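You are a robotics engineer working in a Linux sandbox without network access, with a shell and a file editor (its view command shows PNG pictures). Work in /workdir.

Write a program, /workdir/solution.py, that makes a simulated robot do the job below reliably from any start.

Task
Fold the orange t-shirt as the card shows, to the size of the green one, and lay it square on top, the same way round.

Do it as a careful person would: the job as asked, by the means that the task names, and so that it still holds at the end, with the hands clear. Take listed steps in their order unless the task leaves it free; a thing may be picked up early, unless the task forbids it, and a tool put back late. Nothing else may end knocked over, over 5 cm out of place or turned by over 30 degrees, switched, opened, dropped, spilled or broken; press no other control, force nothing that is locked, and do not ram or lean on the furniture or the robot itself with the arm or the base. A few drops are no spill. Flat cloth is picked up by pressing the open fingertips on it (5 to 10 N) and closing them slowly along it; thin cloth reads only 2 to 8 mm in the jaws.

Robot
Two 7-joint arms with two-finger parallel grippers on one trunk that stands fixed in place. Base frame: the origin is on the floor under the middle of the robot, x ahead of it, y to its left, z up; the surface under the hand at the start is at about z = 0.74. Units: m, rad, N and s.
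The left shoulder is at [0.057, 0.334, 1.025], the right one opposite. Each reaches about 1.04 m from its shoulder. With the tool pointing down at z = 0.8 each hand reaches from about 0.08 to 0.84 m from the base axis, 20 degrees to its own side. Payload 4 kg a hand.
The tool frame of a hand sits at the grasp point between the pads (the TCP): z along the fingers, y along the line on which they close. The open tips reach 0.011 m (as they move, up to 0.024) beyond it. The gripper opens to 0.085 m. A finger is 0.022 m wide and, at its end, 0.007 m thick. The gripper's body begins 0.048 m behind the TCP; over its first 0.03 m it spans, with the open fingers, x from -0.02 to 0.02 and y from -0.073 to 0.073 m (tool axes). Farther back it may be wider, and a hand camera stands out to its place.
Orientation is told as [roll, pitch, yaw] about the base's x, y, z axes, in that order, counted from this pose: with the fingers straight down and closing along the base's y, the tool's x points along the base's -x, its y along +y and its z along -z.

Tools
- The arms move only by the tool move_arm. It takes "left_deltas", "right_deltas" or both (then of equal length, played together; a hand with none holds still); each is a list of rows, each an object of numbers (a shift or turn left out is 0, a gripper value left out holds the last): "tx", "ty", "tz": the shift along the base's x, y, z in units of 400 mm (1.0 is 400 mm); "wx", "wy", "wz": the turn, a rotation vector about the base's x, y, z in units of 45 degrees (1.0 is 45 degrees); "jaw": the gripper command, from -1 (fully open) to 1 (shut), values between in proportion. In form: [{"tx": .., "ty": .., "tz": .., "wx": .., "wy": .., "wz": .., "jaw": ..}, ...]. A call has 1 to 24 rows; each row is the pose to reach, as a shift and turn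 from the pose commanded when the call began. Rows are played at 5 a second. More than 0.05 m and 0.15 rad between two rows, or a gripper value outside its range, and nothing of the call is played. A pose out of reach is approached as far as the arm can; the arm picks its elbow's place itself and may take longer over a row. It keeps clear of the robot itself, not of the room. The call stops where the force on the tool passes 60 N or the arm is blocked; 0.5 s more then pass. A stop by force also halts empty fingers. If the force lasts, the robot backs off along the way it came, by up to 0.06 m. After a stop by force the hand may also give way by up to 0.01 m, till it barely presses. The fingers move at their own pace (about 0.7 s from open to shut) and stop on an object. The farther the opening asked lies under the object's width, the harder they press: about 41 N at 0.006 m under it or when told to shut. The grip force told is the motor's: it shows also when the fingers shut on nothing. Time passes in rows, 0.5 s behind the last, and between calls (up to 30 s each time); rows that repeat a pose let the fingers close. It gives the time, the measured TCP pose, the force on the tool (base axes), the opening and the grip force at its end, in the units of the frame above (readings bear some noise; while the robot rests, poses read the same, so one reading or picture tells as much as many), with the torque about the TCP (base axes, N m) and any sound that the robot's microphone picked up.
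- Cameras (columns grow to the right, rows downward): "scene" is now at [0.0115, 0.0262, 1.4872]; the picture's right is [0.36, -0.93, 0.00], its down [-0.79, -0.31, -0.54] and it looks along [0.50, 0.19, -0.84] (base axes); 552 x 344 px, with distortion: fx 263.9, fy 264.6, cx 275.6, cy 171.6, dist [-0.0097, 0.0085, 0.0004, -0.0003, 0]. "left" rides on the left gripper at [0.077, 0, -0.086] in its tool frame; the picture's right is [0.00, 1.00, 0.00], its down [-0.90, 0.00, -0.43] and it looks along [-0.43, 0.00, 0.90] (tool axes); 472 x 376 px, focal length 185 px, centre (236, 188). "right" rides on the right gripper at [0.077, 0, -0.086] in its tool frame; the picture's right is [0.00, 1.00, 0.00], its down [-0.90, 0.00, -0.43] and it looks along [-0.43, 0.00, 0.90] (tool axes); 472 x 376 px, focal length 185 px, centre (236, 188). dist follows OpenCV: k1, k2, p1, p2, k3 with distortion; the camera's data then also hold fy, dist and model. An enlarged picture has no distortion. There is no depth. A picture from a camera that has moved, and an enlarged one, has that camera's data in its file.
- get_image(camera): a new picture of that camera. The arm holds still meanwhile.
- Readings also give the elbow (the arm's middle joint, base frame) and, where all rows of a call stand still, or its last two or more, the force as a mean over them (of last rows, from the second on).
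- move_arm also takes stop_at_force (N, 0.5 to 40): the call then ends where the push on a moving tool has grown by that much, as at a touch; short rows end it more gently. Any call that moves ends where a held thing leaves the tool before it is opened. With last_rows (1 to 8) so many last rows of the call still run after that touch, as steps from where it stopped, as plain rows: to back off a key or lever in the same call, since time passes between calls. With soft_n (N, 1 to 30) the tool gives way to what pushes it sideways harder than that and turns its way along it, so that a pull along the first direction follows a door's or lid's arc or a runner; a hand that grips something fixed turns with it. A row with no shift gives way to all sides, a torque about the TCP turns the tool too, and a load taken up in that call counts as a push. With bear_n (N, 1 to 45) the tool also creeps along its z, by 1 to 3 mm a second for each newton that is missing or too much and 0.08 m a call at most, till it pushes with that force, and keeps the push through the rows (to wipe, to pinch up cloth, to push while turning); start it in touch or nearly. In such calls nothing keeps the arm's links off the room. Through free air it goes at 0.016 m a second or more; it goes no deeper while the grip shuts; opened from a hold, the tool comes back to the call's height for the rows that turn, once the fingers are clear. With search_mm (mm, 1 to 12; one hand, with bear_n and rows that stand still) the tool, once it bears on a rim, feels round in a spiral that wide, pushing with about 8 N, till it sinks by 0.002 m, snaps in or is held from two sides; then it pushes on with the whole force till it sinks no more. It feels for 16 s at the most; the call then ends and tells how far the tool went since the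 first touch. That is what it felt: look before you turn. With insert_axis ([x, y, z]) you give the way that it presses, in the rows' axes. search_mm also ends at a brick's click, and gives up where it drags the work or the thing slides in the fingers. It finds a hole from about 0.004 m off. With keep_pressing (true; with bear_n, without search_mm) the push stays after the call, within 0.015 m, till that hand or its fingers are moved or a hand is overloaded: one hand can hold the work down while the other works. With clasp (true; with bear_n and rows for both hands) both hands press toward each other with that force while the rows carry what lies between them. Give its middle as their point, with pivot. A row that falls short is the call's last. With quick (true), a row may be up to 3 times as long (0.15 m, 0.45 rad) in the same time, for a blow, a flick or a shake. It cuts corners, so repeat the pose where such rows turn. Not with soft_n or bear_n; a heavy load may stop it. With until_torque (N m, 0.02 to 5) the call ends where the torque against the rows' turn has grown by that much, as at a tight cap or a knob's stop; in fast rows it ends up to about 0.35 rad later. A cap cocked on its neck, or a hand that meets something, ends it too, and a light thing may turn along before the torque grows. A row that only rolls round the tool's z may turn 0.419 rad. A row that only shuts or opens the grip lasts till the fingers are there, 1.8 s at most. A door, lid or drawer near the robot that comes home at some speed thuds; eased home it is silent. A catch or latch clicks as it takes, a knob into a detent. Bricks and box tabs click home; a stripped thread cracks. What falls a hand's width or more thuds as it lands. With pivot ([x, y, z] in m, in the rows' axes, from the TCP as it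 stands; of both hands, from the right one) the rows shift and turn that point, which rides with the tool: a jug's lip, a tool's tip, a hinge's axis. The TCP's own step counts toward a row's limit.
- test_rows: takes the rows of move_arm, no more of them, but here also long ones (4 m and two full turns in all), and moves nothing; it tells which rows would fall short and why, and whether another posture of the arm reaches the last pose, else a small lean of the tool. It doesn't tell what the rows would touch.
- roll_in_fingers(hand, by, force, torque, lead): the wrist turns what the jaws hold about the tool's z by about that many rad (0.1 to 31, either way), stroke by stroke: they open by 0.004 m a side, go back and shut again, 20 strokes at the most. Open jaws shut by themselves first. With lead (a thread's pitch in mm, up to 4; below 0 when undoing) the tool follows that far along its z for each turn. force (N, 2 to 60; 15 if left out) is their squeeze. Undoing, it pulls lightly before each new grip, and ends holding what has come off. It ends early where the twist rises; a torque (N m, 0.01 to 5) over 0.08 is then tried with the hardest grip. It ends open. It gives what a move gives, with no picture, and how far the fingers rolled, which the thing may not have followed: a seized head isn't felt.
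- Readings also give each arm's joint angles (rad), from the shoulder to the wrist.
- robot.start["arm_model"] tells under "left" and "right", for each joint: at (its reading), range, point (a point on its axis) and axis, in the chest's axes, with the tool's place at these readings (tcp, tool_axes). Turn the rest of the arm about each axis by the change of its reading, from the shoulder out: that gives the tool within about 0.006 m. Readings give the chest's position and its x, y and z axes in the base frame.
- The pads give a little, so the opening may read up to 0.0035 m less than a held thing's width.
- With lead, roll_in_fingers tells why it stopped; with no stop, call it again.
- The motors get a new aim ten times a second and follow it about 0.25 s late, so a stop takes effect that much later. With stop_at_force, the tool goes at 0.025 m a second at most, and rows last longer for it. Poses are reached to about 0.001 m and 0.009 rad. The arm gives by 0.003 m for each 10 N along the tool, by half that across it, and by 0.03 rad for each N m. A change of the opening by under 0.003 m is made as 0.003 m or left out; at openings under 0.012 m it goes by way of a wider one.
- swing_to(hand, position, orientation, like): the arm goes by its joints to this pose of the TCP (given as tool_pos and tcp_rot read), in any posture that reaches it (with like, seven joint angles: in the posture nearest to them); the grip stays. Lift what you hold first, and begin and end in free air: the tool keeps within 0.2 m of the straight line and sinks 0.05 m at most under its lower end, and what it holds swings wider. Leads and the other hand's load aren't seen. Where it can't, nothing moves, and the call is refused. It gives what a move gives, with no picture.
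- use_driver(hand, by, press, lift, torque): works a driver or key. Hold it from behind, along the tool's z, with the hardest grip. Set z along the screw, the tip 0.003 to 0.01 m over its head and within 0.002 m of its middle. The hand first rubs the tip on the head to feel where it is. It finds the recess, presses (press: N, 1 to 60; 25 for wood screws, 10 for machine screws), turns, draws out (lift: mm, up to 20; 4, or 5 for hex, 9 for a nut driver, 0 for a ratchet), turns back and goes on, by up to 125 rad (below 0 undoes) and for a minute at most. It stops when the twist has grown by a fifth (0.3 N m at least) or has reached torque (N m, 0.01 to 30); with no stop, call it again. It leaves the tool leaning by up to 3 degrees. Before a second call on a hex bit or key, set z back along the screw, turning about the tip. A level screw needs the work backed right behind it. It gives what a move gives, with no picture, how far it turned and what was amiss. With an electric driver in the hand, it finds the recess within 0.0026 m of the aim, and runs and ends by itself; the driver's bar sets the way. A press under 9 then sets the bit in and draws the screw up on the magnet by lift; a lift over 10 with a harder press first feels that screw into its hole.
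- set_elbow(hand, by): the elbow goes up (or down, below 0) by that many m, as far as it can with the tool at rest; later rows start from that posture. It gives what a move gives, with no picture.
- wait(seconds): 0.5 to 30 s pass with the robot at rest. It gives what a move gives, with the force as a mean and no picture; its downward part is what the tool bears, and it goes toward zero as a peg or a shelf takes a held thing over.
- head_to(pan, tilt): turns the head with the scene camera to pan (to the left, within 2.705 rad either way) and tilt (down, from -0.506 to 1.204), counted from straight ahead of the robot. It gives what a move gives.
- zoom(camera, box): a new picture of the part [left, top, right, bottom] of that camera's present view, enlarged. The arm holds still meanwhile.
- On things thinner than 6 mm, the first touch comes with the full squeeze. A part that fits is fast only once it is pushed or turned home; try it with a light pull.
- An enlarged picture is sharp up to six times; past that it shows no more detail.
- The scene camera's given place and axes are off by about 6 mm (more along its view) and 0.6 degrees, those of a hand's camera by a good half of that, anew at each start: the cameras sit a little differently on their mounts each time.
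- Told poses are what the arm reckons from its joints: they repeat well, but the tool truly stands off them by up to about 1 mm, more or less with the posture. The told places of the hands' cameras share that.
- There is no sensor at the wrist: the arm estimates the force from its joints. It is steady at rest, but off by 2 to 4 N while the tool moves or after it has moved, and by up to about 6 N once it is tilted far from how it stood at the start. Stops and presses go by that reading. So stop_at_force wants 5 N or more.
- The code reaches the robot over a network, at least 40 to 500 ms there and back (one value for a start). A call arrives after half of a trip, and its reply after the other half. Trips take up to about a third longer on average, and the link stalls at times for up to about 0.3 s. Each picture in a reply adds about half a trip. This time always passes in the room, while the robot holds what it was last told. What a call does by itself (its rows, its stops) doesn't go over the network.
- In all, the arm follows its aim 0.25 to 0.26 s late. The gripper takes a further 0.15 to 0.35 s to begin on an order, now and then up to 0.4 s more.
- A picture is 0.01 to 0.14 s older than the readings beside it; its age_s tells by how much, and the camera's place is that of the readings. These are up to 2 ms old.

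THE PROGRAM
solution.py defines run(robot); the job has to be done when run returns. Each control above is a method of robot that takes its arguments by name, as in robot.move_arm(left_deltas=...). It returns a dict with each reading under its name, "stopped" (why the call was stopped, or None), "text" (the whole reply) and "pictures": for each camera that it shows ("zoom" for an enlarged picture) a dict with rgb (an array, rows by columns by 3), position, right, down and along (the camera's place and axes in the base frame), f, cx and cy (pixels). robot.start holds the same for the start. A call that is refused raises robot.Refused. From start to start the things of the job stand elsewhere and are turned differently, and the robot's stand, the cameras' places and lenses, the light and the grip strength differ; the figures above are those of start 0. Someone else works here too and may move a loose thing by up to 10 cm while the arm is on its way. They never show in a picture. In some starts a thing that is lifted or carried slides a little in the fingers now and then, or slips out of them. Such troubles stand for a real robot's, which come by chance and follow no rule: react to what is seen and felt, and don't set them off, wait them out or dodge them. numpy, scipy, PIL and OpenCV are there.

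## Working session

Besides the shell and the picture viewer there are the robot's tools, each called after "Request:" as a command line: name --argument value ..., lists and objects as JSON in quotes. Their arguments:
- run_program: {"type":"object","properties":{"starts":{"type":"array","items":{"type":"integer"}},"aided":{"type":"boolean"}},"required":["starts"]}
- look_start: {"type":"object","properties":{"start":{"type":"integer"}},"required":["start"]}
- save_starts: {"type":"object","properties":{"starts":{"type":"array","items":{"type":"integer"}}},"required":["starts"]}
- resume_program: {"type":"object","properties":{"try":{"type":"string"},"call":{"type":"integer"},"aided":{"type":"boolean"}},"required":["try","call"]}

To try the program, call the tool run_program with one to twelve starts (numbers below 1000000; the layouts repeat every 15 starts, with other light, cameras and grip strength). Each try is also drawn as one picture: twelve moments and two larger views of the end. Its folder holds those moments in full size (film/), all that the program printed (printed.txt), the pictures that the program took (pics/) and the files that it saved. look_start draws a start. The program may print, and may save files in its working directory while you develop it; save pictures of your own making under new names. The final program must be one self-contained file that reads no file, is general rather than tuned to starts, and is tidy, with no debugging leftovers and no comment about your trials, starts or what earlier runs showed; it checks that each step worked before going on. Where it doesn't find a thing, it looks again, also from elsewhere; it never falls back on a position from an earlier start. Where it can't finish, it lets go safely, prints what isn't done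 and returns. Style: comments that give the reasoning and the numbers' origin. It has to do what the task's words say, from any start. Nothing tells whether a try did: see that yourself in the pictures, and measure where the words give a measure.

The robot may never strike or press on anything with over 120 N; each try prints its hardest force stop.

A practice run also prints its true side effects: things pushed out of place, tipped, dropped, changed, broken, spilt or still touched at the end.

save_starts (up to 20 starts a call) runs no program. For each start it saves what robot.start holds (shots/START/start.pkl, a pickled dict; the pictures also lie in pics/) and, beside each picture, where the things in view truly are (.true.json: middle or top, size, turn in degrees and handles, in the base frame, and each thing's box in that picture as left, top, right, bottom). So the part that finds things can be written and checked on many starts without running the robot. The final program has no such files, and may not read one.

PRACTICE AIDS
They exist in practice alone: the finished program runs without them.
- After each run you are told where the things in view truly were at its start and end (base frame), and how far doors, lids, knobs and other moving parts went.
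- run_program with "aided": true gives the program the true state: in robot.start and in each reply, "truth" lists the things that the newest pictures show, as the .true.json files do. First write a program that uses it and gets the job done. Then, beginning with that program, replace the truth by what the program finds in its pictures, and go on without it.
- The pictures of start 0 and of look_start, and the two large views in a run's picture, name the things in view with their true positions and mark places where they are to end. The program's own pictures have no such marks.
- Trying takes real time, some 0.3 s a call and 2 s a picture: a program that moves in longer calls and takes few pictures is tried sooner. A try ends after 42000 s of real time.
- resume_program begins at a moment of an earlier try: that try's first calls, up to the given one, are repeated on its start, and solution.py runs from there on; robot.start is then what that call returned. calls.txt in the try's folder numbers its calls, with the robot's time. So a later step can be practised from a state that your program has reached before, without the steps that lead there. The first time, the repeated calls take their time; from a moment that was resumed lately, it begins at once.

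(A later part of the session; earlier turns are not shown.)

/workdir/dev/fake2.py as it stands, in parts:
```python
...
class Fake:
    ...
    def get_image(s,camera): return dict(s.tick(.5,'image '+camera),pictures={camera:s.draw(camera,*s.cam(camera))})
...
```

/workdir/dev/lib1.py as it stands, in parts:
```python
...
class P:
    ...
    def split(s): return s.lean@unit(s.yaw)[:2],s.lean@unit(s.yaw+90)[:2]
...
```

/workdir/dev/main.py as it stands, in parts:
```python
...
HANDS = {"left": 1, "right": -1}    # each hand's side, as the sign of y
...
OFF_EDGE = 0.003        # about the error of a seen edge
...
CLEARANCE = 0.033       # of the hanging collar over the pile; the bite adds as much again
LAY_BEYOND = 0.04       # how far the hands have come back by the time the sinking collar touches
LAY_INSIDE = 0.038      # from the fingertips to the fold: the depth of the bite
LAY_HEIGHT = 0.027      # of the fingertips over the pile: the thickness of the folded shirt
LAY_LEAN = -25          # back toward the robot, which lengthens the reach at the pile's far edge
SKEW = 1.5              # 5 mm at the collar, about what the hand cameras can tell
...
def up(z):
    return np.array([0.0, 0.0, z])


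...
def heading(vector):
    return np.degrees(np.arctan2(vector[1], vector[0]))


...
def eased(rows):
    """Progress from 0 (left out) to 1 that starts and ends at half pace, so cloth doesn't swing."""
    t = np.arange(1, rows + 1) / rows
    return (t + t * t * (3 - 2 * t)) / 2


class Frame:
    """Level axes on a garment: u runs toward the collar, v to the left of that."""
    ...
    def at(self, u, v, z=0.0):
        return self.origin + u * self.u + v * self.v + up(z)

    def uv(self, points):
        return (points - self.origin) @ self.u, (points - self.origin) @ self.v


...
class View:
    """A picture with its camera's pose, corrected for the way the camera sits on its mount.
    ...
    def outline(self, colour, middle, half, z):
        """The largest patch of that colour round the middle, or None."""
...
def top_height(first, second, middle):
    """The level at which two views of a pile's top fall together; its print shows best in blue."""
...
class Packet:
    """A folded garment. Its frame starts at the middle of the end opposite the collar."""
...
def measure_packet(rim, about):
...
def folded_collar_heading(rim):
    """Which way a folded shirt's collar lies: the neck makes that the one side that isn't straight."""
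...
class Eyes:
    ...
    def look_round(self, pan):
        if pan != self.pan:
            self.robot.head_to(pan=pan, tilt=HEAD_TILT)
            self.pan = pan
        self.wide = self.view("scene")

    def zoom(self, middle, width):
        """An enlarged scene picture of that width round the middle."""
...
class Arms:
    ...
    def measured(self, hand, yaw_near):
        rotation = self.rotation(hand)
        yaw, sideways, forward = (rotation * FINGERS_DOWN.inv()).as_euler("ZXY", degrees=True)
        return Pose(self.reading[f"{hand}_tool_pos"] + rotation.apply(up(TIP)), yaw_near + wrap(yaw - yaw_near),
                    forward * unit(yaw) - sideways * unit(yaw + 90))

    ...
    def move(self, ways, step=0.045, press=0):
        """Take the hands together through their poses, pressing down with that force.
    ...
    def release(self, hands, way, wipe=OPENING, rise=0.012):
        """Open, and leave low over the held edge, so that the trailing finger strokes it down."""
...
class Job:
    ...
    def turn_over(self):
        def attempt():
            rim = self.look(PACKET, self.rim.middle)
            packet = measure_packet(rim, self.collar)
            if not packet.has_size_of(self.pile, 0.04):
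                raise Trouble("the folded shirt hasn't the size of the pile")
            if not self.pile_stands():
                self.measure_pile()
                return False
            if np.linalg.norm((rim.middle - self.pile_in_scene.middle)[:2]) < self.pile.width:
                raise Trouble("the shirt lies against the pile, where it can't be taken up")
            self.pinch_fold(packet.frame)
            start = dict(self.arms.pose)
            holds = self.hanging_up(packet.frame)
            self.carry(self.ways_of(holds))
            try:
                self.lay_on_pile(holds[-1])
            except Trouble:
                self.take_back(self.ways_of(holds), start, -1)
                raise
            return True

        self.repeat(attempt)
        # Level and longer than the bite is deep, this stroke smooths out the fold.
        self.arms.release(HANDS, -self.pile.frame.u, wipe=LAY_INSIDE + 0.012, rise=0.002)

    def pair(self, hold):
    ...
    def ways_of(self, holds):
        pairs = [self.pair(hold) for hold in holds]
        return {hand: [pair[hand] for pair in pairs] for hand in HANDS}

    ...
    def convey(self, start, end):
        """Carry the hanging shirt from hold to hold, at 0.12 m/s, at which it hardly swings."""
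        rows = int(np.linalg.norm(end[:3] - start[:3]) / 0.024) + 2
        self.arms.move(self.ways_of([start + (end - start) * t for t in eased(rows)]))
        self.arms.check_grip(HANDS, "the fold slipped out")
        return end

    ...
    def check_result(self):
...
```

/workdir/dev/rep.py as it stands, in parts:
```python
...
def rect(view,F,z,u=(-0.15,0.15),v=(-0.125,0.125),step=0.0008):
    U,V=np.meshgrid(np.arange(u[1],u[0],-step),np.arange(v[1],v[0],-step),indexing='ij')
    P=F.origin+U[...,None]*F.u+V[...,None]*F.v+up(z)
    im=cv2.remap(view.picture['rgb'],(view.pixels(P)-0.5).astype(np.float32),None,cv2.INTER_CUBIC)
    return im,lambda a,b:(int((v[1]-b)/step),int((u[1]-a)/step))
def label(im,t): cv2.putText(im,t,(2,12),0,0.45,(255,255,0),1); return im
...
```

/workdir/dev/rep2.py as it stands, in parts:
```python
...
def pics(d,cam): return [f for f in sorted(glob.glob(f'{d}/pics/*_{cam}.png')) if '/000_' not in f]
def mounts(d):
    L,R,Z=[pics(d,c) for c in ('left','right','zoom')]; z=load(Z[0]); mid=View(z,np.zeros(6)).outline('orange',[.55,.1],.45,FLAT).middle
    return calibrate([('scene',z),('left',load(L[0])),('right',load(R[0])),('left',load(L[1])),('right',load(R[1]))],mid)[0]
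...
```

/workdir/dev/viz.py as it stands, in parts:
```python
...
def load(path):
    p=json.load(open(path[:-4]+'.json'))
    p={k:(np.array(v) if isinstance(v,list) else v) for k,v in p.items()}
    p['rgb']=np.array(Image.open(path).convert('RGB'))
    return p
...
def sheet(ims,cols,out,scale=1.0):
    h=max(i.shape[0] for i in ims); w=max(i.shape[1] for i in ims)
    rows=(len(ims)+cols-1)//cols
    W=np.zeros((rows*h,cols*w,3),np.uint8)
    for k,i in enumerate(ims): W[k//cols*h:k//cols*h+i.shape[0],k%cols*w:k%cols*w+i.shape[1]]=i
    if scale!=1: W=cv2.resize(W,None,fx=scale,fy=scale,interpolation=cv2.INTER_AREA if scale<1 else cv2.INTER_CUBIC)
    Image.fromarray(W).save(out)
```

View /tmp/c.png

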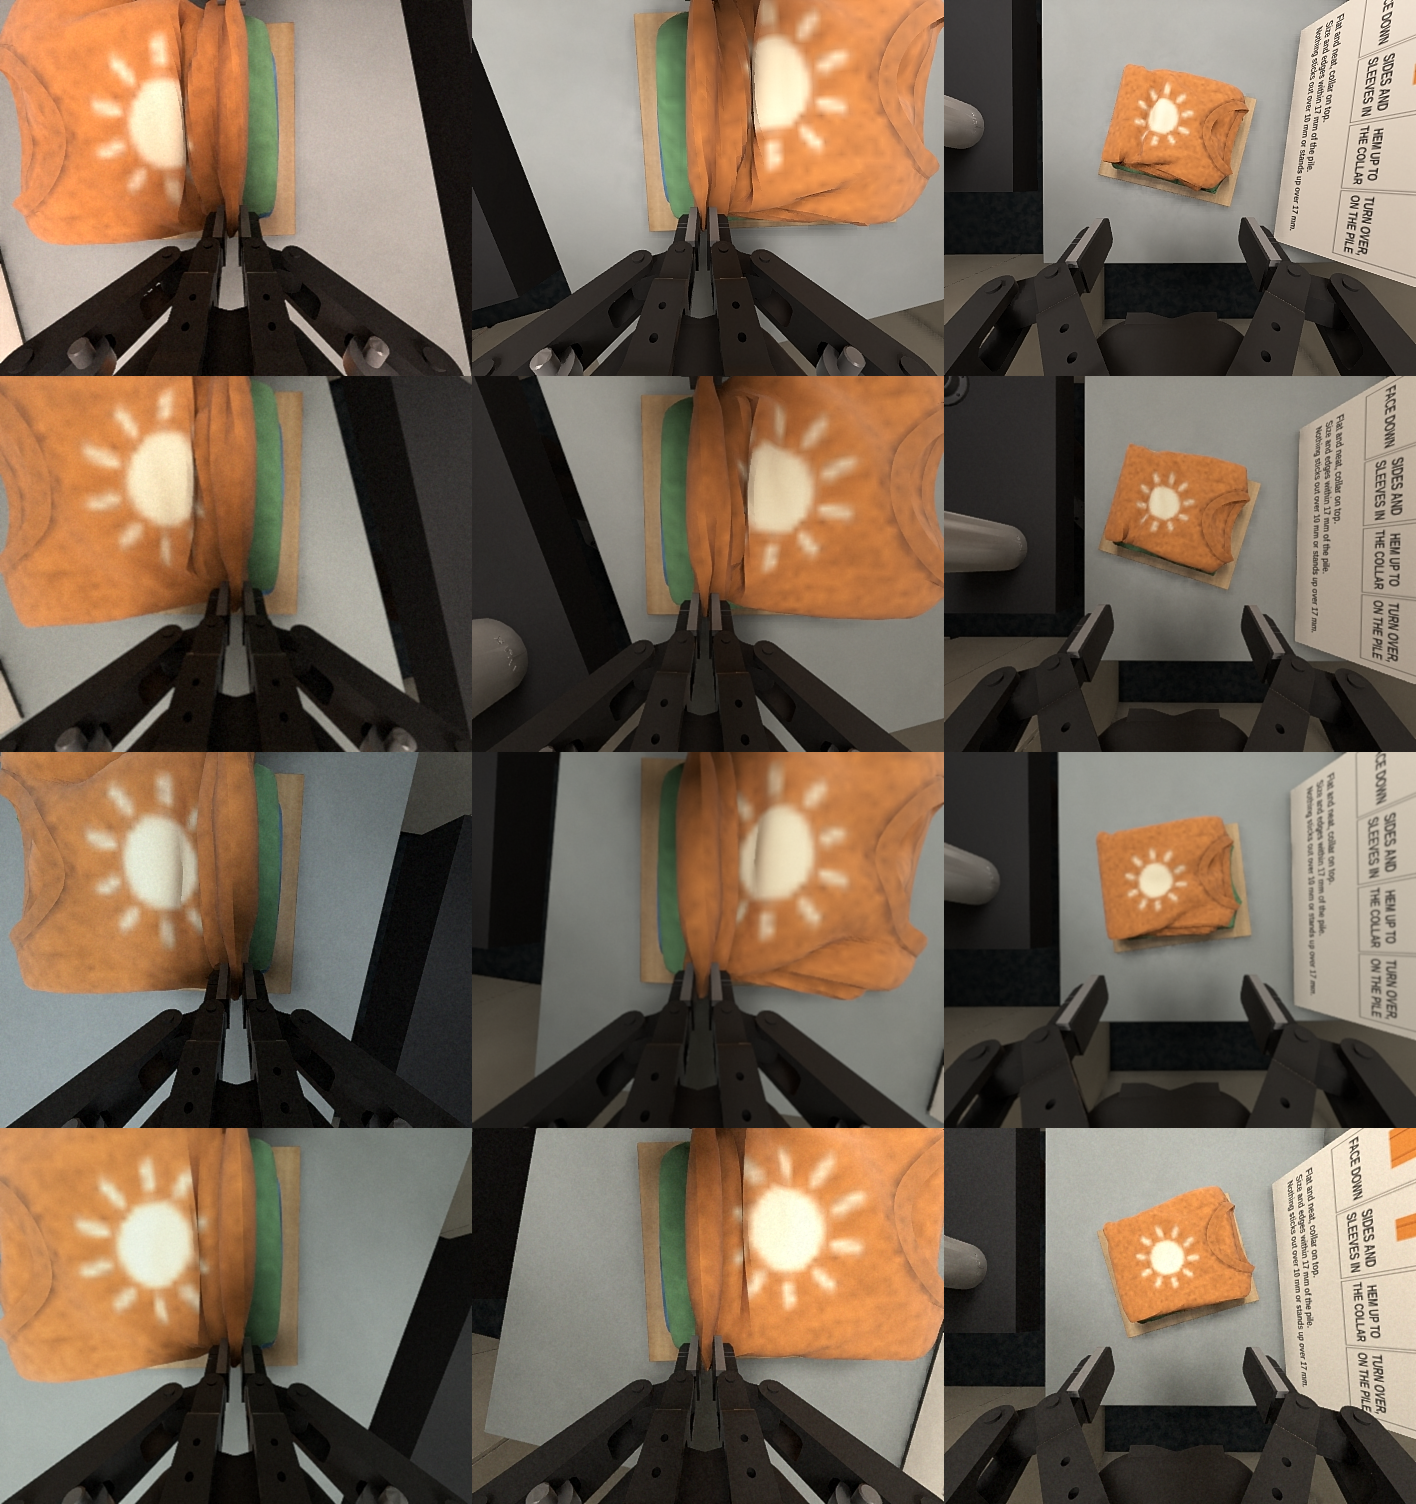

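View /tmp/a.png

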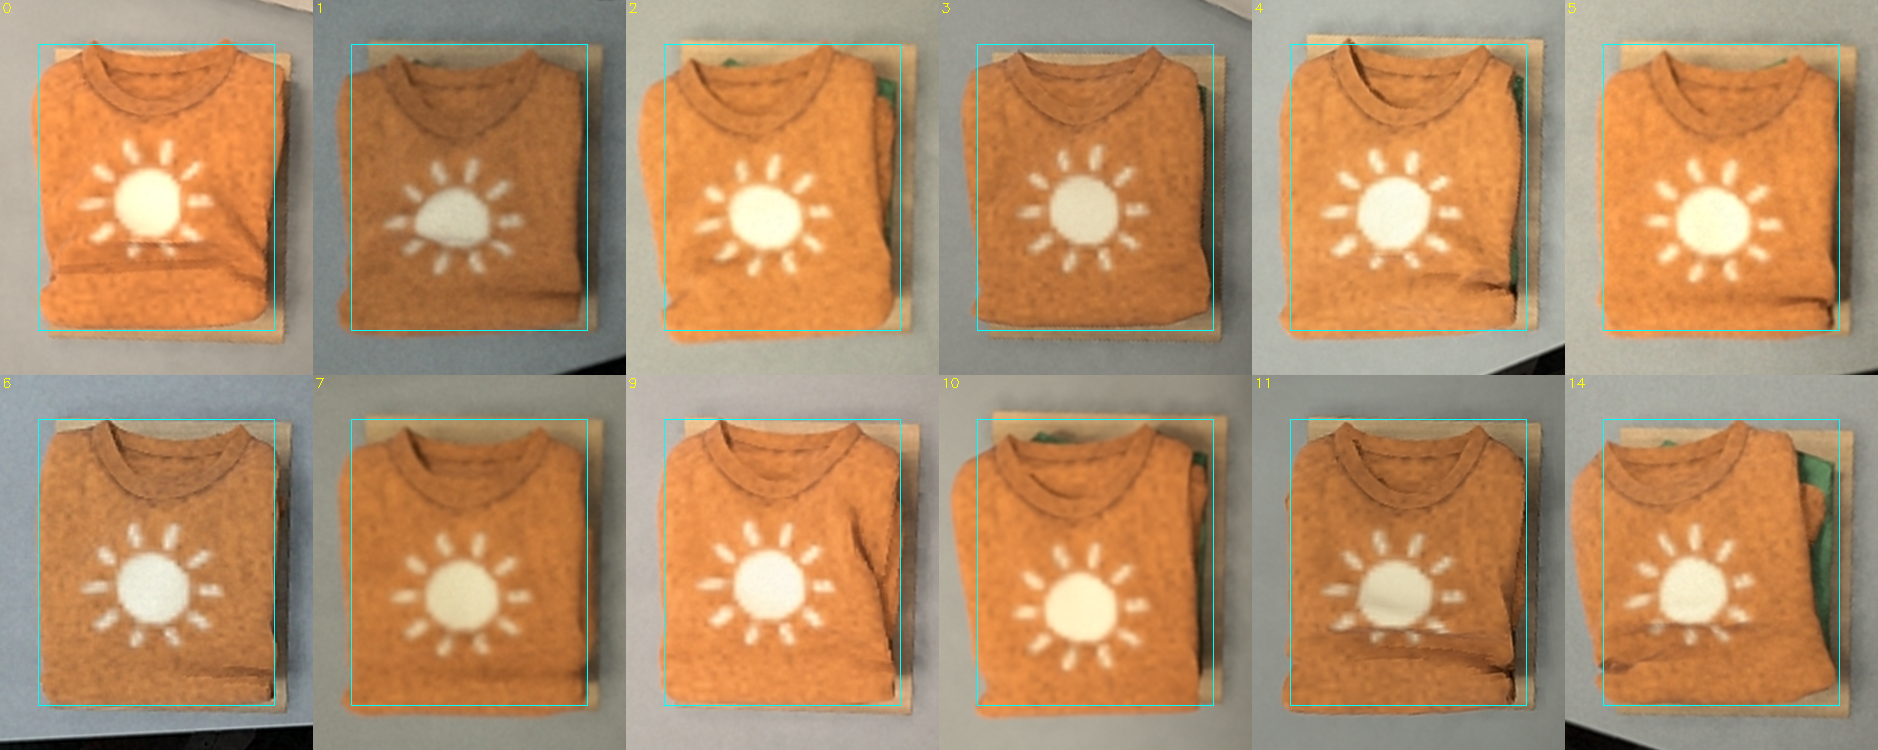

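```bash
cd /workdir/dev; tail -18 ../runs/011_start1003/calls.txt | tr '\n' '|'; echo; tail -18 ../runs/011_start1006/calls.txt | tr '\n' '|'; echo
cat > res.py <<'E'

# ======================= resume harness =======================
import pickle as _p, base64 as _b
def mm(x): return np.round(np.array(x) * 1e3).astype(int).tolist()
def laying_down(self, turn):
    line = Frame(self.pile.frame.at(V.get('inside', 0.042), 0), self.pile.frame.deg + turn)
    draw = V.get('draw', 0); el = V.get('lean', 0)
    run = self.pile.length + V.get('beyond', LAY_BEYOND) - LAY_INSIDE
    high, low = self.pile_top + self.pile.length + CLEARANCE, self.pile_top + V.get('h', LAY_HEIGHT)
    ready = high - 0.04
    holds = [np.r_[line.at(run + draw, 0, high + (ready - high) * t), line.deg, LAY_LEAN] for t in (0, *eased(3))]
    for t in eased(18):
        bow = V.get('bow', 0.3) * t * (1 - t)
        holds.append(np.r_[line.at(draw + run * (1 - t - bow), 0, low + (ready - low) * (1 - t + bow)), line.deg, LAY_LEAN * (1 - t) + el * t])
    if draw: holds += [np.r_[line.at(draw * (1 - t), 0, low + V.get('dz', 0) * t), line.deg, el] for t in eased(3)]
    return holds
def run(robot):
    job = Job(robot); S = _p.loads(_b.b64decode(STATE)); A = job.arms
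    job.eyes.mounts = S['mounts']; job.pile = Packet(Frame(*S['frame']), *S['size'], 0); job.pile_top = S['top']
    A.pose = {h: A.measured(h, 90 * s) for h, s in HANDS.items()}
    deg = heading(A.pose['left'].tip - A.pose['right'].tip) - 90
    hold = np.r_[np.mean([p.tip for p in A.pose.values()], 0), deg, LAY_LEAN]
    above, *holds = laying_down(job, deg - job.pile.frame.deg)
    job.convey(hold, above); A.move(job.ways_of(holds))
    def tell(tag, r):
        T = {t['name']: t for t in r.get('truth', [])}; o = T.get('orange t-shirt'); g = T.get('folded green t-shirt')
        if o and g:
            F = Frame(g['centre'], g['yaw'] + 90); f = lambda P: mm(np.array(F.uv(np.array(P))).T)
            print(tag, 'top', o['top_z'], 'neck', f(o['neck']), 'hem', f(o['own_corners'][:2]), 'mid', f(o['centre']))
    print(V); robot.get_image(camera='left'); tell('laid', robot.get_image(camera='right'))
    A.release(HANDS, -job.pile.frame.u, wipe=V.get('wipe', 0.05), rise=V.get('rise', 0.002))
    try: job.check_result()
    except Trouble as e: print(e)
    tell('end', robot.get_image(camera='right'))
    P = job.pile; c = P.frame.at(P.length / 2, 0); job.eyes.look_round(0.0); job.eyes.zoom(c + up(0.8), 0.4)
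E
cat > mkres.py <<'E'
import sys,os,pickle,base64
from rep2 import *
pre,n,V=sys.argv[1:4]; d=f'/workdir/runs/{pre}_start{n}'; c=f'/tmp/state_{pre}_{n}.pkl'
if not os.path.exists(c):
    M=mounts(d); above=View(load(pics(d,'right')[2]),M['right']); scene=View(load(pics(d,'zoom')[3]),M['scene'])
    mid=above.outline('green',[.45,-.3],.3,.78).middle; top=top_height(scene,above,mid); rim=above.outline('green',mid,.2,top-.006); P=measure_packet(rim,folded_collar_heading(rim))
    pickle.dump(dict(mounts=M,frame=(P.frame.origin,P.frame.deg),size=(P.length,P.width),top=top),open(c,'wb')); print(top,P.frame.origin,P.frame.deg,P.length,P.width)
open('/workdir/solution.py','w').write(open('main.py').read()+open('res.py').read()+f'\nSTATE={base64.b64encode(open(c,"rb").read())!r}\nV=dict({V})\n')
E
python mkres.py 011 1006 "draw=0.015"; python mkres.py 011 1003 "draw=0.015"
```

```text
83 153.0 s move_arm|84 157.1 s move_arm|85 161.1 s move_arm|86 161.3 s zoom|87 167.3 s move_arm|88 167.5 s get_image|89 167.8 s get_image|90 172.9 s move_arm|91 174.1 s move_arm|92 174.2 s zoom|93 179.6 s move_arm|94 179.8 s get_image|95 180.1 s get_image|96 183.0 s move_arm|97 184.1 s move_arm|98 187.2 s move_arm|99 188.9 s move_arm|100 189.2 s get_image|
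82 139.9 s move_arm|83 144.1 s move_arm|84 148.7 s move_arm|85 148.8 s zoom|86 153.8 s move_arm|87 153.9 s get_image|88 154.0 s get_image|89 158.9 s move_arm|90 159.8 s move_arm|91 159.9 s zoom|92 165.0 s move_arm|93 165.1 s get_image|94 165.2 s get_image|95 168.6 s move_arm|96 170.5 s move_arm|97 173.3 s move_arm|98 175.4 s move_arm|99 175.5 s get_image|
0.783 [ 0.30719066 -0.24172185  0.        ] -15.082756291009488 0.2213542019529421 0.17977594230140714
0.786 [ 0.38789848 -0.3340902   0.        ] -12.004571787173132 0.22128222453628085 0.17959630466809443
```

Request:
resume_program --try "011_start1003" --call 92 --aided true

```text
start 1003: the program ran to its end; ended at 196 s after 13 calls; force stops 0; side effects: none; picture: runs/012_start1003/film.png
truly, at the start (base frame, m): orange t-shirt middle [0.53, 0.116, 0.742], its own corners (two of the hem, then the upper outer ends) [[0.697, -0.115, 0.742], [0.364, -0.116, 0.742], [0.277, 0.231, 0.743], [0.782, 0.231, 0.743]], the middle of its top edge [0.53, 0.319, 0.742], 100% lying open; folded green t-shirt middle [0.497, -0.359, 0.78], turned -103.0 degrees; folded blue t-shirt middle [0.495, -0.358, 0.759], turned -105.0 degrees; pile board middle [0.495, -0.355, 0.744], turned -104.0 degrees; folding card middle [0.809, -0.365, 0.873], turned -98.0 degrees
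truly, at the end (base frame, m): orange t-shirt middle [0.486, -0.353, 0.804], its own corners (two of the hem, then the upper outer ends) [[0.607, -0.341, 0.796], [0.566, -0.424, 0.812], [0.533, -0.311, 0.81], [0.502, -0.408, 0.803]], the middle of its top edge [0.598, -0.373, 0.8], 27% lying open; folded green t-shirt middle [0.496, -0.359, 0.78], turned -103.0 degrees; folded blue t-shirt middle [0.495, -0.358, 0.759], turned -105.0 degrees; pile board middle [0.495, -0.355, 0.744], turned -104.0 degrees; folding card middle [0.809, -0.365, 0.873], turned -98.0 degrees
{'draw': 0.015}
laid top 0.838 neck [102, 10] hem [[104, 43], [82, -47]] mid [-7, 3]
folded and on the pile: 0.229 x 0.187 m on a pile of 0.221 x 0.180, edges within 0.011, 0.007 sticks out
end top 0.828 neck [103, 9] hem [[104, 43], [83, -48]] mid [-11, 4]
```

```bash
cd /workdir/dev; python mkres.py 011 1003 "h=0.037,rise=-0.004"
```

```text
(no output)
```

Request:
resume_program --try "011_start1003" --call 92 --aided true

```text
start 1003: the program ran to its end; ended at 194 s after 13 calls; force stops 0; side effects: none; picture: runs/013_start1003/film.png
truly, at the start (base frame, m): orange t-shirt middle [0.53, 0.116, 0.742], its own corners (two of the hem, then the upper outer ends) [[0.697, -0.115, 0.742], [0.364, -0.116, 0.742], [0.277, 0.231, 0.743], [0.782, 0.231, 0.743]], the middle of its top edge [0.53, 0.319, 0.742], 100% lying open; folded green t-shirt middle [0.497, -0.359, 0.78], turned -103.0 degrees; folded blue t-shirt middle [0.495, -0.358, 0.759], turned -105.0 degrees; pile board middle [0.495, -0.355, 0.744], turned -104.0 degrees; folding card middle [0.809, -0.365, 0.873], turned -98.0 degrees
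truly, at the end (base frame, m): orange t-shirt middle [0.481, -0.353, 0.804], its own corners (two of the hem, then the upper outer ends) [[0.604, -0.337, 0.796], [0.561, -0.424, 0.807], [0.53, -0.311, 0.811], [0.496, -0.409, 0.803]], the middle of its top edge [0.593, -0.373, 0.798], 26% lying open; folded green t-shirt middle [0.497, -0.359, 0.78], turned -103.0 degrees; folded blue t-shirt middle [0.495, -0.358, 0.759], turned -105.0 degrees; pile board middle [0.495, -0.355, 0.744], turned -104.0 degrees; folding card middle [0.809, -0.365, 0.873], turned -98.0 degrees
{'h': 0.037, 'rise': -0.004}
laid top 0.848 neck [97, 8] hem [[99, 46], [77, -49]] mid [-12, 2]
folded and on the pile: 0.230 x 0.188 m on a pile of 0.221 x 0.180, edges within 0.012, 0.006 sticks out
end top 0.825 neck [97, 8] hem [[99, 46], [77, -49]] mid [-17, 2]
```

```bash
cd /workdir/dev; python mkres.py 011 1003 "h=0.035,draw=0.025,rise=-0.002"
```

```text
(no output)
```

Request:
resume_program --try "011_start1003" --call 92 --aided true

```text
start 1003: the program ran to its end; ended at 195 s after 13 calls; force stops 0; side effects: none; picture: runs/014_start1003/film.png
truly, at the start (base frame, m): orange t-shirt middle [0.53, 0.116, 0.742], its own corners (two of the hem, then the upper outer ends) [[0.697, -0.115, 0.742], [0.364, -0.116, 0.742], [0.277, 0.231, 0.743], [0.782, 0.231, 0.743]], the middle of its top edge [0.53, 0.319, 0.742], 100% lying open; folded green t-shirt middle [0.497, -0.359, 0.78], turned -103.0 degrees; folded blue t-shirt middle [0.495, -0.358, 0.759], turned -105.0 degrees; pile board middle [0.495, -0.355, 0.744], turned -104.0 degrees; folding card middle [0.809, -0.365, 0.873], turned -98.0 degrees
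truly, at the end (base frame, m): orange t-shirt middle [0.483, -0.353, 0.804], its own corners (two of the hem, then the upper outer ends) [[0.605, -0.339, 0.796], [0.57, -0.437, 0.799], [0.532, -0.312, 0.814], [0.499, -0.408, 0.803]], the middle of its top edge [0.593, -0.373, 0.799], 26% lying open; folded green t-shirt middle [0.496, -0.359, 0.78], turned -103.0 degrees; folded blue t-shirt middle [0.495, -0.358, 0.759], turned -105.0 degrees; pile board middle [0.495, -0.355, 0.744], turned -104.0 degrees; folding card middle [0.809, -0.365, 0.873], turned -98.0 degrees
{'h': 0.035, 'draw': 0.025, 'rise': -0.002}
laid top 0.845 neck [95, 9] hem [[101, 44], [89, -60]] mid [-10, 3]
folded and on the pile: 0.228 x 0.192 m on a pile of 0.221 x 0.180, edges within 0.018, 0.007 sticks out
end top 0.825 neck [98, 8] hem [[102, 44], [90, -59]] mid [-14, 3]
```

```bash
cd /workdir/dev; python mkres.py 011 1003 "h=0.030,lean=-20"
```

```text
(no output)
```

Request:
resume_program --try "011_start1003" --call 92 --aided true

```text
start 1003: the program ran to its end; ended at 194 s after 13 calls; force stops 0; side effects: none; picture: runs/015_start1003/film.png
truly, at the start (base frame, m): orange t-shirt middle [0.53, 0.116, 0.742], its own corners (two of the hem, then the upper outer ends) [[0.697, -0.115, 0.742], [0.364, -0.116, 0.742], [0.277, 0.231, 0.743], [0.782, 0.231, 0.743]], the middle of its top edge [0.53, 0.319, 0.742], 100% lying open; folded green t-shirt middle [0.497, -0.359, 0.78], turned -103.0 degrees; folded blue t-shirt middle [0.495, -0.358, 0.759], turned -105.0 degrees; pile board middle [0.495, -0.355, 0.744], turned -104.0 degrees; folding card middle [0.809, -0.365, 0.873], turned -98.0 degrees
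truly, at the end (base frame, m): orange t-shirt middle [0.488, -0.355, 0.805], its own corners (two of the hem, then the upper outer ends) [[0.608, -0.339, 0.797], [0.572, -0.429, 0.797], [0.535, -0.314, 0.812], [0.501, -0.41, 0.803]], the middle of its top edge [0.598, -0.376, 0.799], 25% lying open; folded green t-shirt middle [0.497, -0.359, 0.78], turned -103.0 degrees; folded blue t-shirt middle [0.495, -0.358, 0.759], turned -105.0 degrees; pile board middle [0.495, -0.355, 0.744], turned -104.0 degrees; folding card middle [0.809, -0.365, 0.873], turned -98.0 degrees
{'h': 0.03, 'lean': -20}
laid top 0.839 neck [101, 6] hem [[104, 44], [88, -52]] mid [-7, 1]
folded and on the pile: 0.226 x 0.188 m on a pile of 0.221 x 0.180, edges within 0.012, 0.005 sticks out
end top 0.828 neck [102, 6] hem [[104, 44], [89, -51]] mid [-10, 2]
```

```bash
cd /workdir/dev; cat > vres.py <<'E'
from rep2 import *
import pickle
ims=[]
for name in sys.argv[1:]:
    d=glob.glob(f'/workdir/runs/{name}_start*')[0]; n=d.split('start')[1]; S=pickle.load(open(glob.glob(f'/tmp/state_*_{n}.pkl')[0],'rb'))
    F=Frame(*S['frame']); F=Frame(F.at(.111,0),F.deg); R=pics(d,'right'); t=open(d+'/printed.txt').read().split('\n')[0]
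    a=load(R[-3])['rgb'][:250,150:]; a=cv2.resize(a,(312,242))
    b,px=rect(View(load(R[-1]),S['mounts']['right']),F,0.803,u=(-.135,.135)); cv2.rectangle(b,px(.1145,.0945),px(-.1145,-.0945),(0,255,255),1)
    c=cv2.resize(load(pics(d,'zoom')[-1])['rgb'][20:320,100:452],(312,266))
    ims.append(label(np.vstack([a,b[:,:312],c]).copy(),name+' '+t.replace("'",'').replace('0.0','.0').replace(' ','')))
sheet(ims,6,'/tmp/a.png')
E
python vres.py 012 013 014 015
```

```text
(no output)
```

View /tmp/a.png

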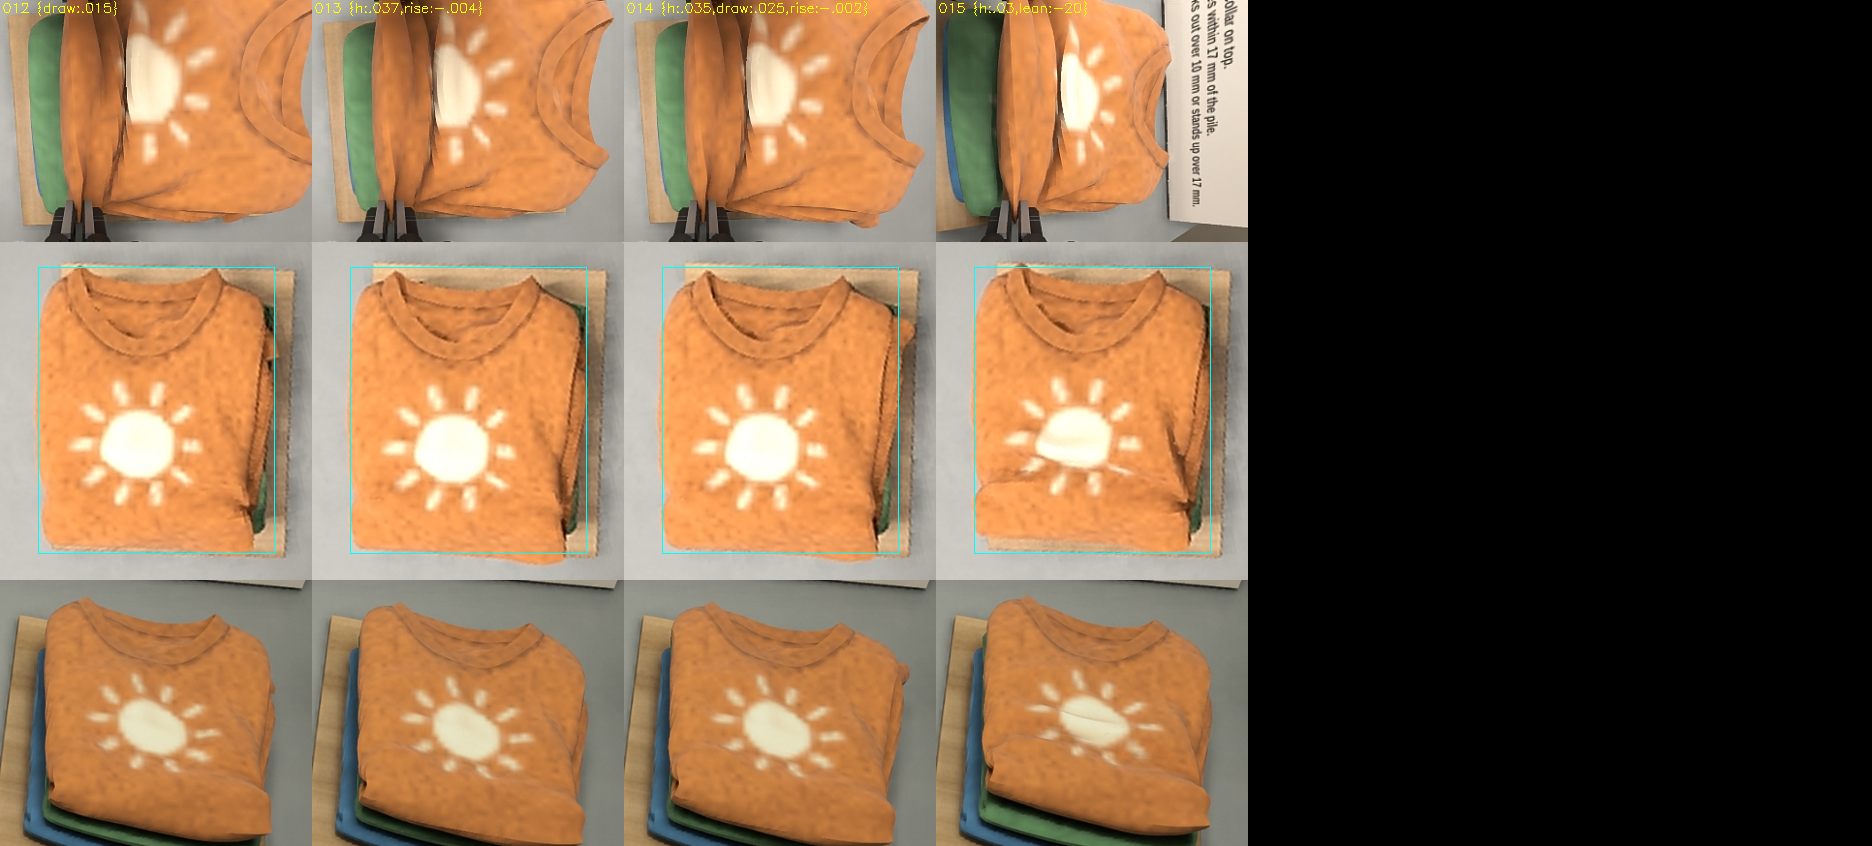

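```bash
cd /workdir/dev; python mkres.py 011 1006 "h=0.037,rise=-0.004,inside=0.047,beyond=0.035"
```

```text
(no output)
```

Request:
resume_program --try "011_start1006" --call 91 --aided true

```text
start 1006: the program ran to its end; ended at 178 s after 13 calls; force stops 0; side effects: none; picture: runs/016_start1006/film.png
truly, at the start (base frame, m): orange t-shirt middle [0.53, 0.153, 0.742], its own corners (two of the hem, then the upper outer ends) [[0.381, 0.397, 0.742], [0.713, 0.372, 0.742], [0.772, 0.02, 0.743], [0.269, 0.058, 0.743]], the middle of its top edge [0.514, -0.048, 0.742], 100% lying open; folded green t-shirt middle [0.415, -0.273, 0.78], turned -106.0 degrees; folded blue t-shirt middle [0.413, -0.269, 0.759], turned -109.0 degrees; pile board middle [0.413, -0.269, 0.744], turned -107.0 degrees
truly, at the end (base frame, m): orange t-shirt middle [0.407, -0.268, 0.805], its own corners (two of the hem, then the upper outer ends) [[0.519, -0.26, 0.804], [0.48, -0.335, 0.816], [0.448, -0.226, 0.8], [0.442, -0.314, 0.814]], the middle of its top edge [0.511, -0.302, 0.798], 26% lying open; folded green t-shirt middle [0.415, -0.273, 0.78], turned -106.0 degrees; folded blue t-shirt middle [0.413, -0.269, 0.759], turned -109.0 degrees; pile board middle [0.413, -0.269, 0.744], turned -107.0 degrees; folding card middle [0.743, -0.307, 0.873], turned -91.0 degrees
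{'h': 0.037, 'rise': -0.004, 'inside': 0.047, 'beyond': 0.035}
laid top 0.843 neck [100, -1] hem [[94, 42], [78, -42]] mid [-5, 3]
folded and on the pile: 0.230 x 0.181 m on a pile of 0.221 x 0.180, edges within 0.009, 0.005 sticks out
end top 0.829 neck [100, -1] hem [[96, 41], [80, -42]] mid [-9, 3]
```

```bash
cd /workdir/dev; python mkres.py 011 1006 "h=0.047,rise=-0.012,inside=0.053,beyond=0.03,wipe=0.056"
```

```text
(no output)
```

Request:
resume_program --try "011_start1006" --call 91 --aided true

```text
start 1006: the program ran to its end; ended at 178 s after 13 calls; force stops 0; side effects: none; picture: runs/017_start1006/film.png
truly, at the start (base frame, m): orange t-shirt middle [0.53, 0.153, 0.742], its own corners (two of the hem, then the upper outer ends) [[0.381, 0.397, 0.742], [0.713, 0.372, 0.742], [0.772, 0.02, 0.743], [0.269, 0.058, 0.743]], the middle of its top edge [0.514, -0.048, 0.742], 100% lying open; folded green t-shirt middle [0.415, -0.273, 0.78], turned -106.0 degrees; folded blue t-shirt middle [0.413, -0.269, 0.759], turned -109.0 degrees; pile board middle [0.413, -0.269, 0.744], turned -107.0 degrees
truly, at the end (base frame, m): orange t-shirt middle [0.409, -0.268, 0.805], its own corners (two of the hem, then the upper outer ends) [[0.521, -0.259, 0.805], [0.481, -0.332, 0.817], [0.45, -0.226, 0.8], [0.445, -0.314, 0.814]], the middle of its top edge [0.515, -0.302, 0.799], 26% lying open; folded green t-shirt middle [0.415, -0.273, 0.78], turned -106.0 degrees; folded blue t-shirt middle [0.413, -0.269, 0.759], turned -109.0 degrees; pile board middle [0.413, -0.269, 0.744], turned -107.0 degrees; folding card middle [0.743, -0.307, 0.873], turned -91.0 degrees
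{'h': 0.047, 'rise': -0.012, 'inside': 0.053, 'beyond': 0.03, 'wipe': 0.056}
laid top 0.853 neck [104, 0] hem [[98, 44], [79, -39]] mid [-2, 4]
folded and on the pile: 0.230 x 0.179 m on a pile of 0.221 x 0.180, edges within 0.010, 0.006 sticks out
end top 0.829 neck [104, 0] hem [[98, 43], [80, -39]] mid [-7, 3]
```

```bash
cd /workdir/dev; python mkres.py 011 1006 "inside=0.038"
```

```text
(no output)
```

Request:
resume_program --try "011_start1006" --call 91 --aided true

```text
start 1006: the program ran to its end; ended at 178 s after 13 calls; force stops 0; side effects: none; picture: runs/018_start1006/film.png
truly, at the start (base frame, m): orange t-shirt middle [0.53, 0.153, 0.742], its own corners (two of the hem, then the upper outer ends) [[0.381, 0.397, 0.742], [0.713, 0.372, 0.742], [0.772, 0.02, 0.743], [0.269, 0.058, 0.743]], the middle of its top edge [0.514, -0.048, 0.742], 100% lying open; folded green t-shirt middle [0.415, -0.273, 0.78], turned -106.0 degrees; folded blue t-shirt middle [0.413, -0.269, 0.759], turned -109.0 degrees; pile board middle [0.413, -0.269, 0.744], turned -107.0 degrees
truly, at the end (base frame, m): orange t-shirt middle [0.403, -0.267, 0.805], its own corners (two of the hem, then the upper outer ends) [[0.513, -0.26, 0.806], [0.472, -0.333, 0.818], [0.446, -0.225, 0.8], [0.438, -0.315, 0.814]], the middle of its top edge [0.505, -0.302, 0.799], 25% lying open; folded green t-shirt middle [0.415, -0.273, 0.78], turned -106.0 degrees; folded blue t-shirt middle [0.413, -0.269, 0.759], turned -109.0 degrees; pile board middle [0.413, -0.269, 0.744], turned -107.0 degrees; folding card middle [0.743, -0.307, 0.873], turned -91.0 degrees
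{'inside': 0.038}
laid top 0.834 neck [95, -2] hem [[89, 40], [71, -42]] mid [-9, 3]
folded and on the pile: 0.228 x 0.181 m on a pile of 0.221 x 0.180, edges within 0.008, 0.005 sticks out
end top 0.829 neck [95, -3] hem [[91, 40], [71, -42]] mid [-13, 2]
```

```bash
cd /workdir/dev; python vres.py 016 017 018
```

```text
(no output)
```

View /tmp/a.png

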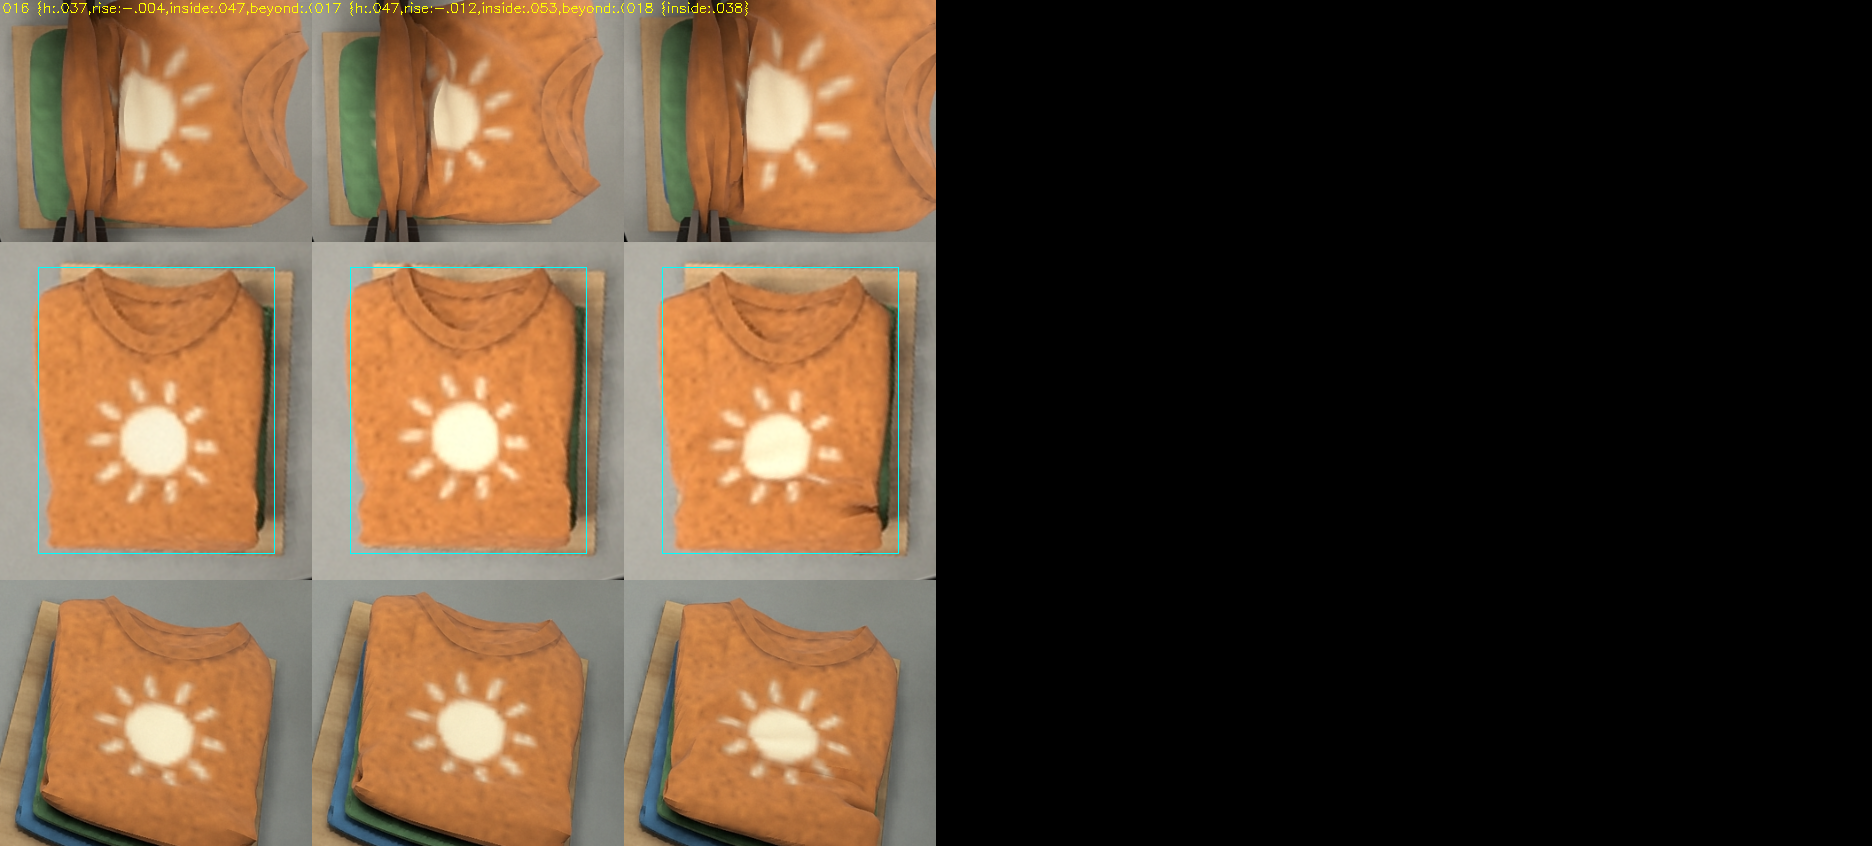

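```bash
cd /workdir/dev; python - <<'E'
s=open('main.py').read()
def rep(a,b,n=1):
    global s
    assert s.count(a)==n,(s.count(a),a)
    s=s.replace(a,b)
rep('''LAY_BEYOND = 0.04       # how far the hands have come back by the time the sinking collar touches
LAY_INSIDE = 0.038      # from the fingertips to the fold: the depth of the bite
LAY_HEIGHT = 0.027      # of the fingertips over the pile: the thickness of the folded shirt
''','''LAY_BEYOND = 0.045      # how far the hands have come back by the time the sinking collar touches
LAY_HEIGHT = 0.042      # of the fingertips over the pile: 15 mm clear of the layers, which else pucker
LAY_INSIDE = 0.05       # what falls back when the fingers open: the bite and those 15 mm
''')
rep('''        # Level and longer than the bite is deep, this stroke smooths out the fold.
        self.arms.release(HANDS, -self.pile.frame.u, wipe=LAY_INSIDE + 0.012, rise=0.002)
''','''        # This stroke smooths the fold out to its end; sinking only half way to the layers, it
        # doesn't drag the shirt along.
        self.arms.release(HANDS, -self.pile.frame.u, wipe=LAY_INSIDE + OFF_EDGE, rise=-0.008)
''')
open('main.py','w').write(s)
E
python fake2.py /workdir/dev/main.py 6 ; cp main.py ../solution.py; cp main.py main_019.py; python -c "
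import random; random.seed(5)
print([15*random.randrange(200,60000)+l for l in (4,7,11,1,2,3,10,14,0,6,12,13)])"
```

```text
folded and on the pile: 0.221 x 0.180 m on a pile of 0.221 x 0.180, edges within 0.016, 0.001 sticks out
6 calls 93 t 145 pinches 4 cpu 6
[615334, 254107, 732206, 355441, 784697, 681738, 830245, 730349, 643965, 524046, 31512, 829108]
```

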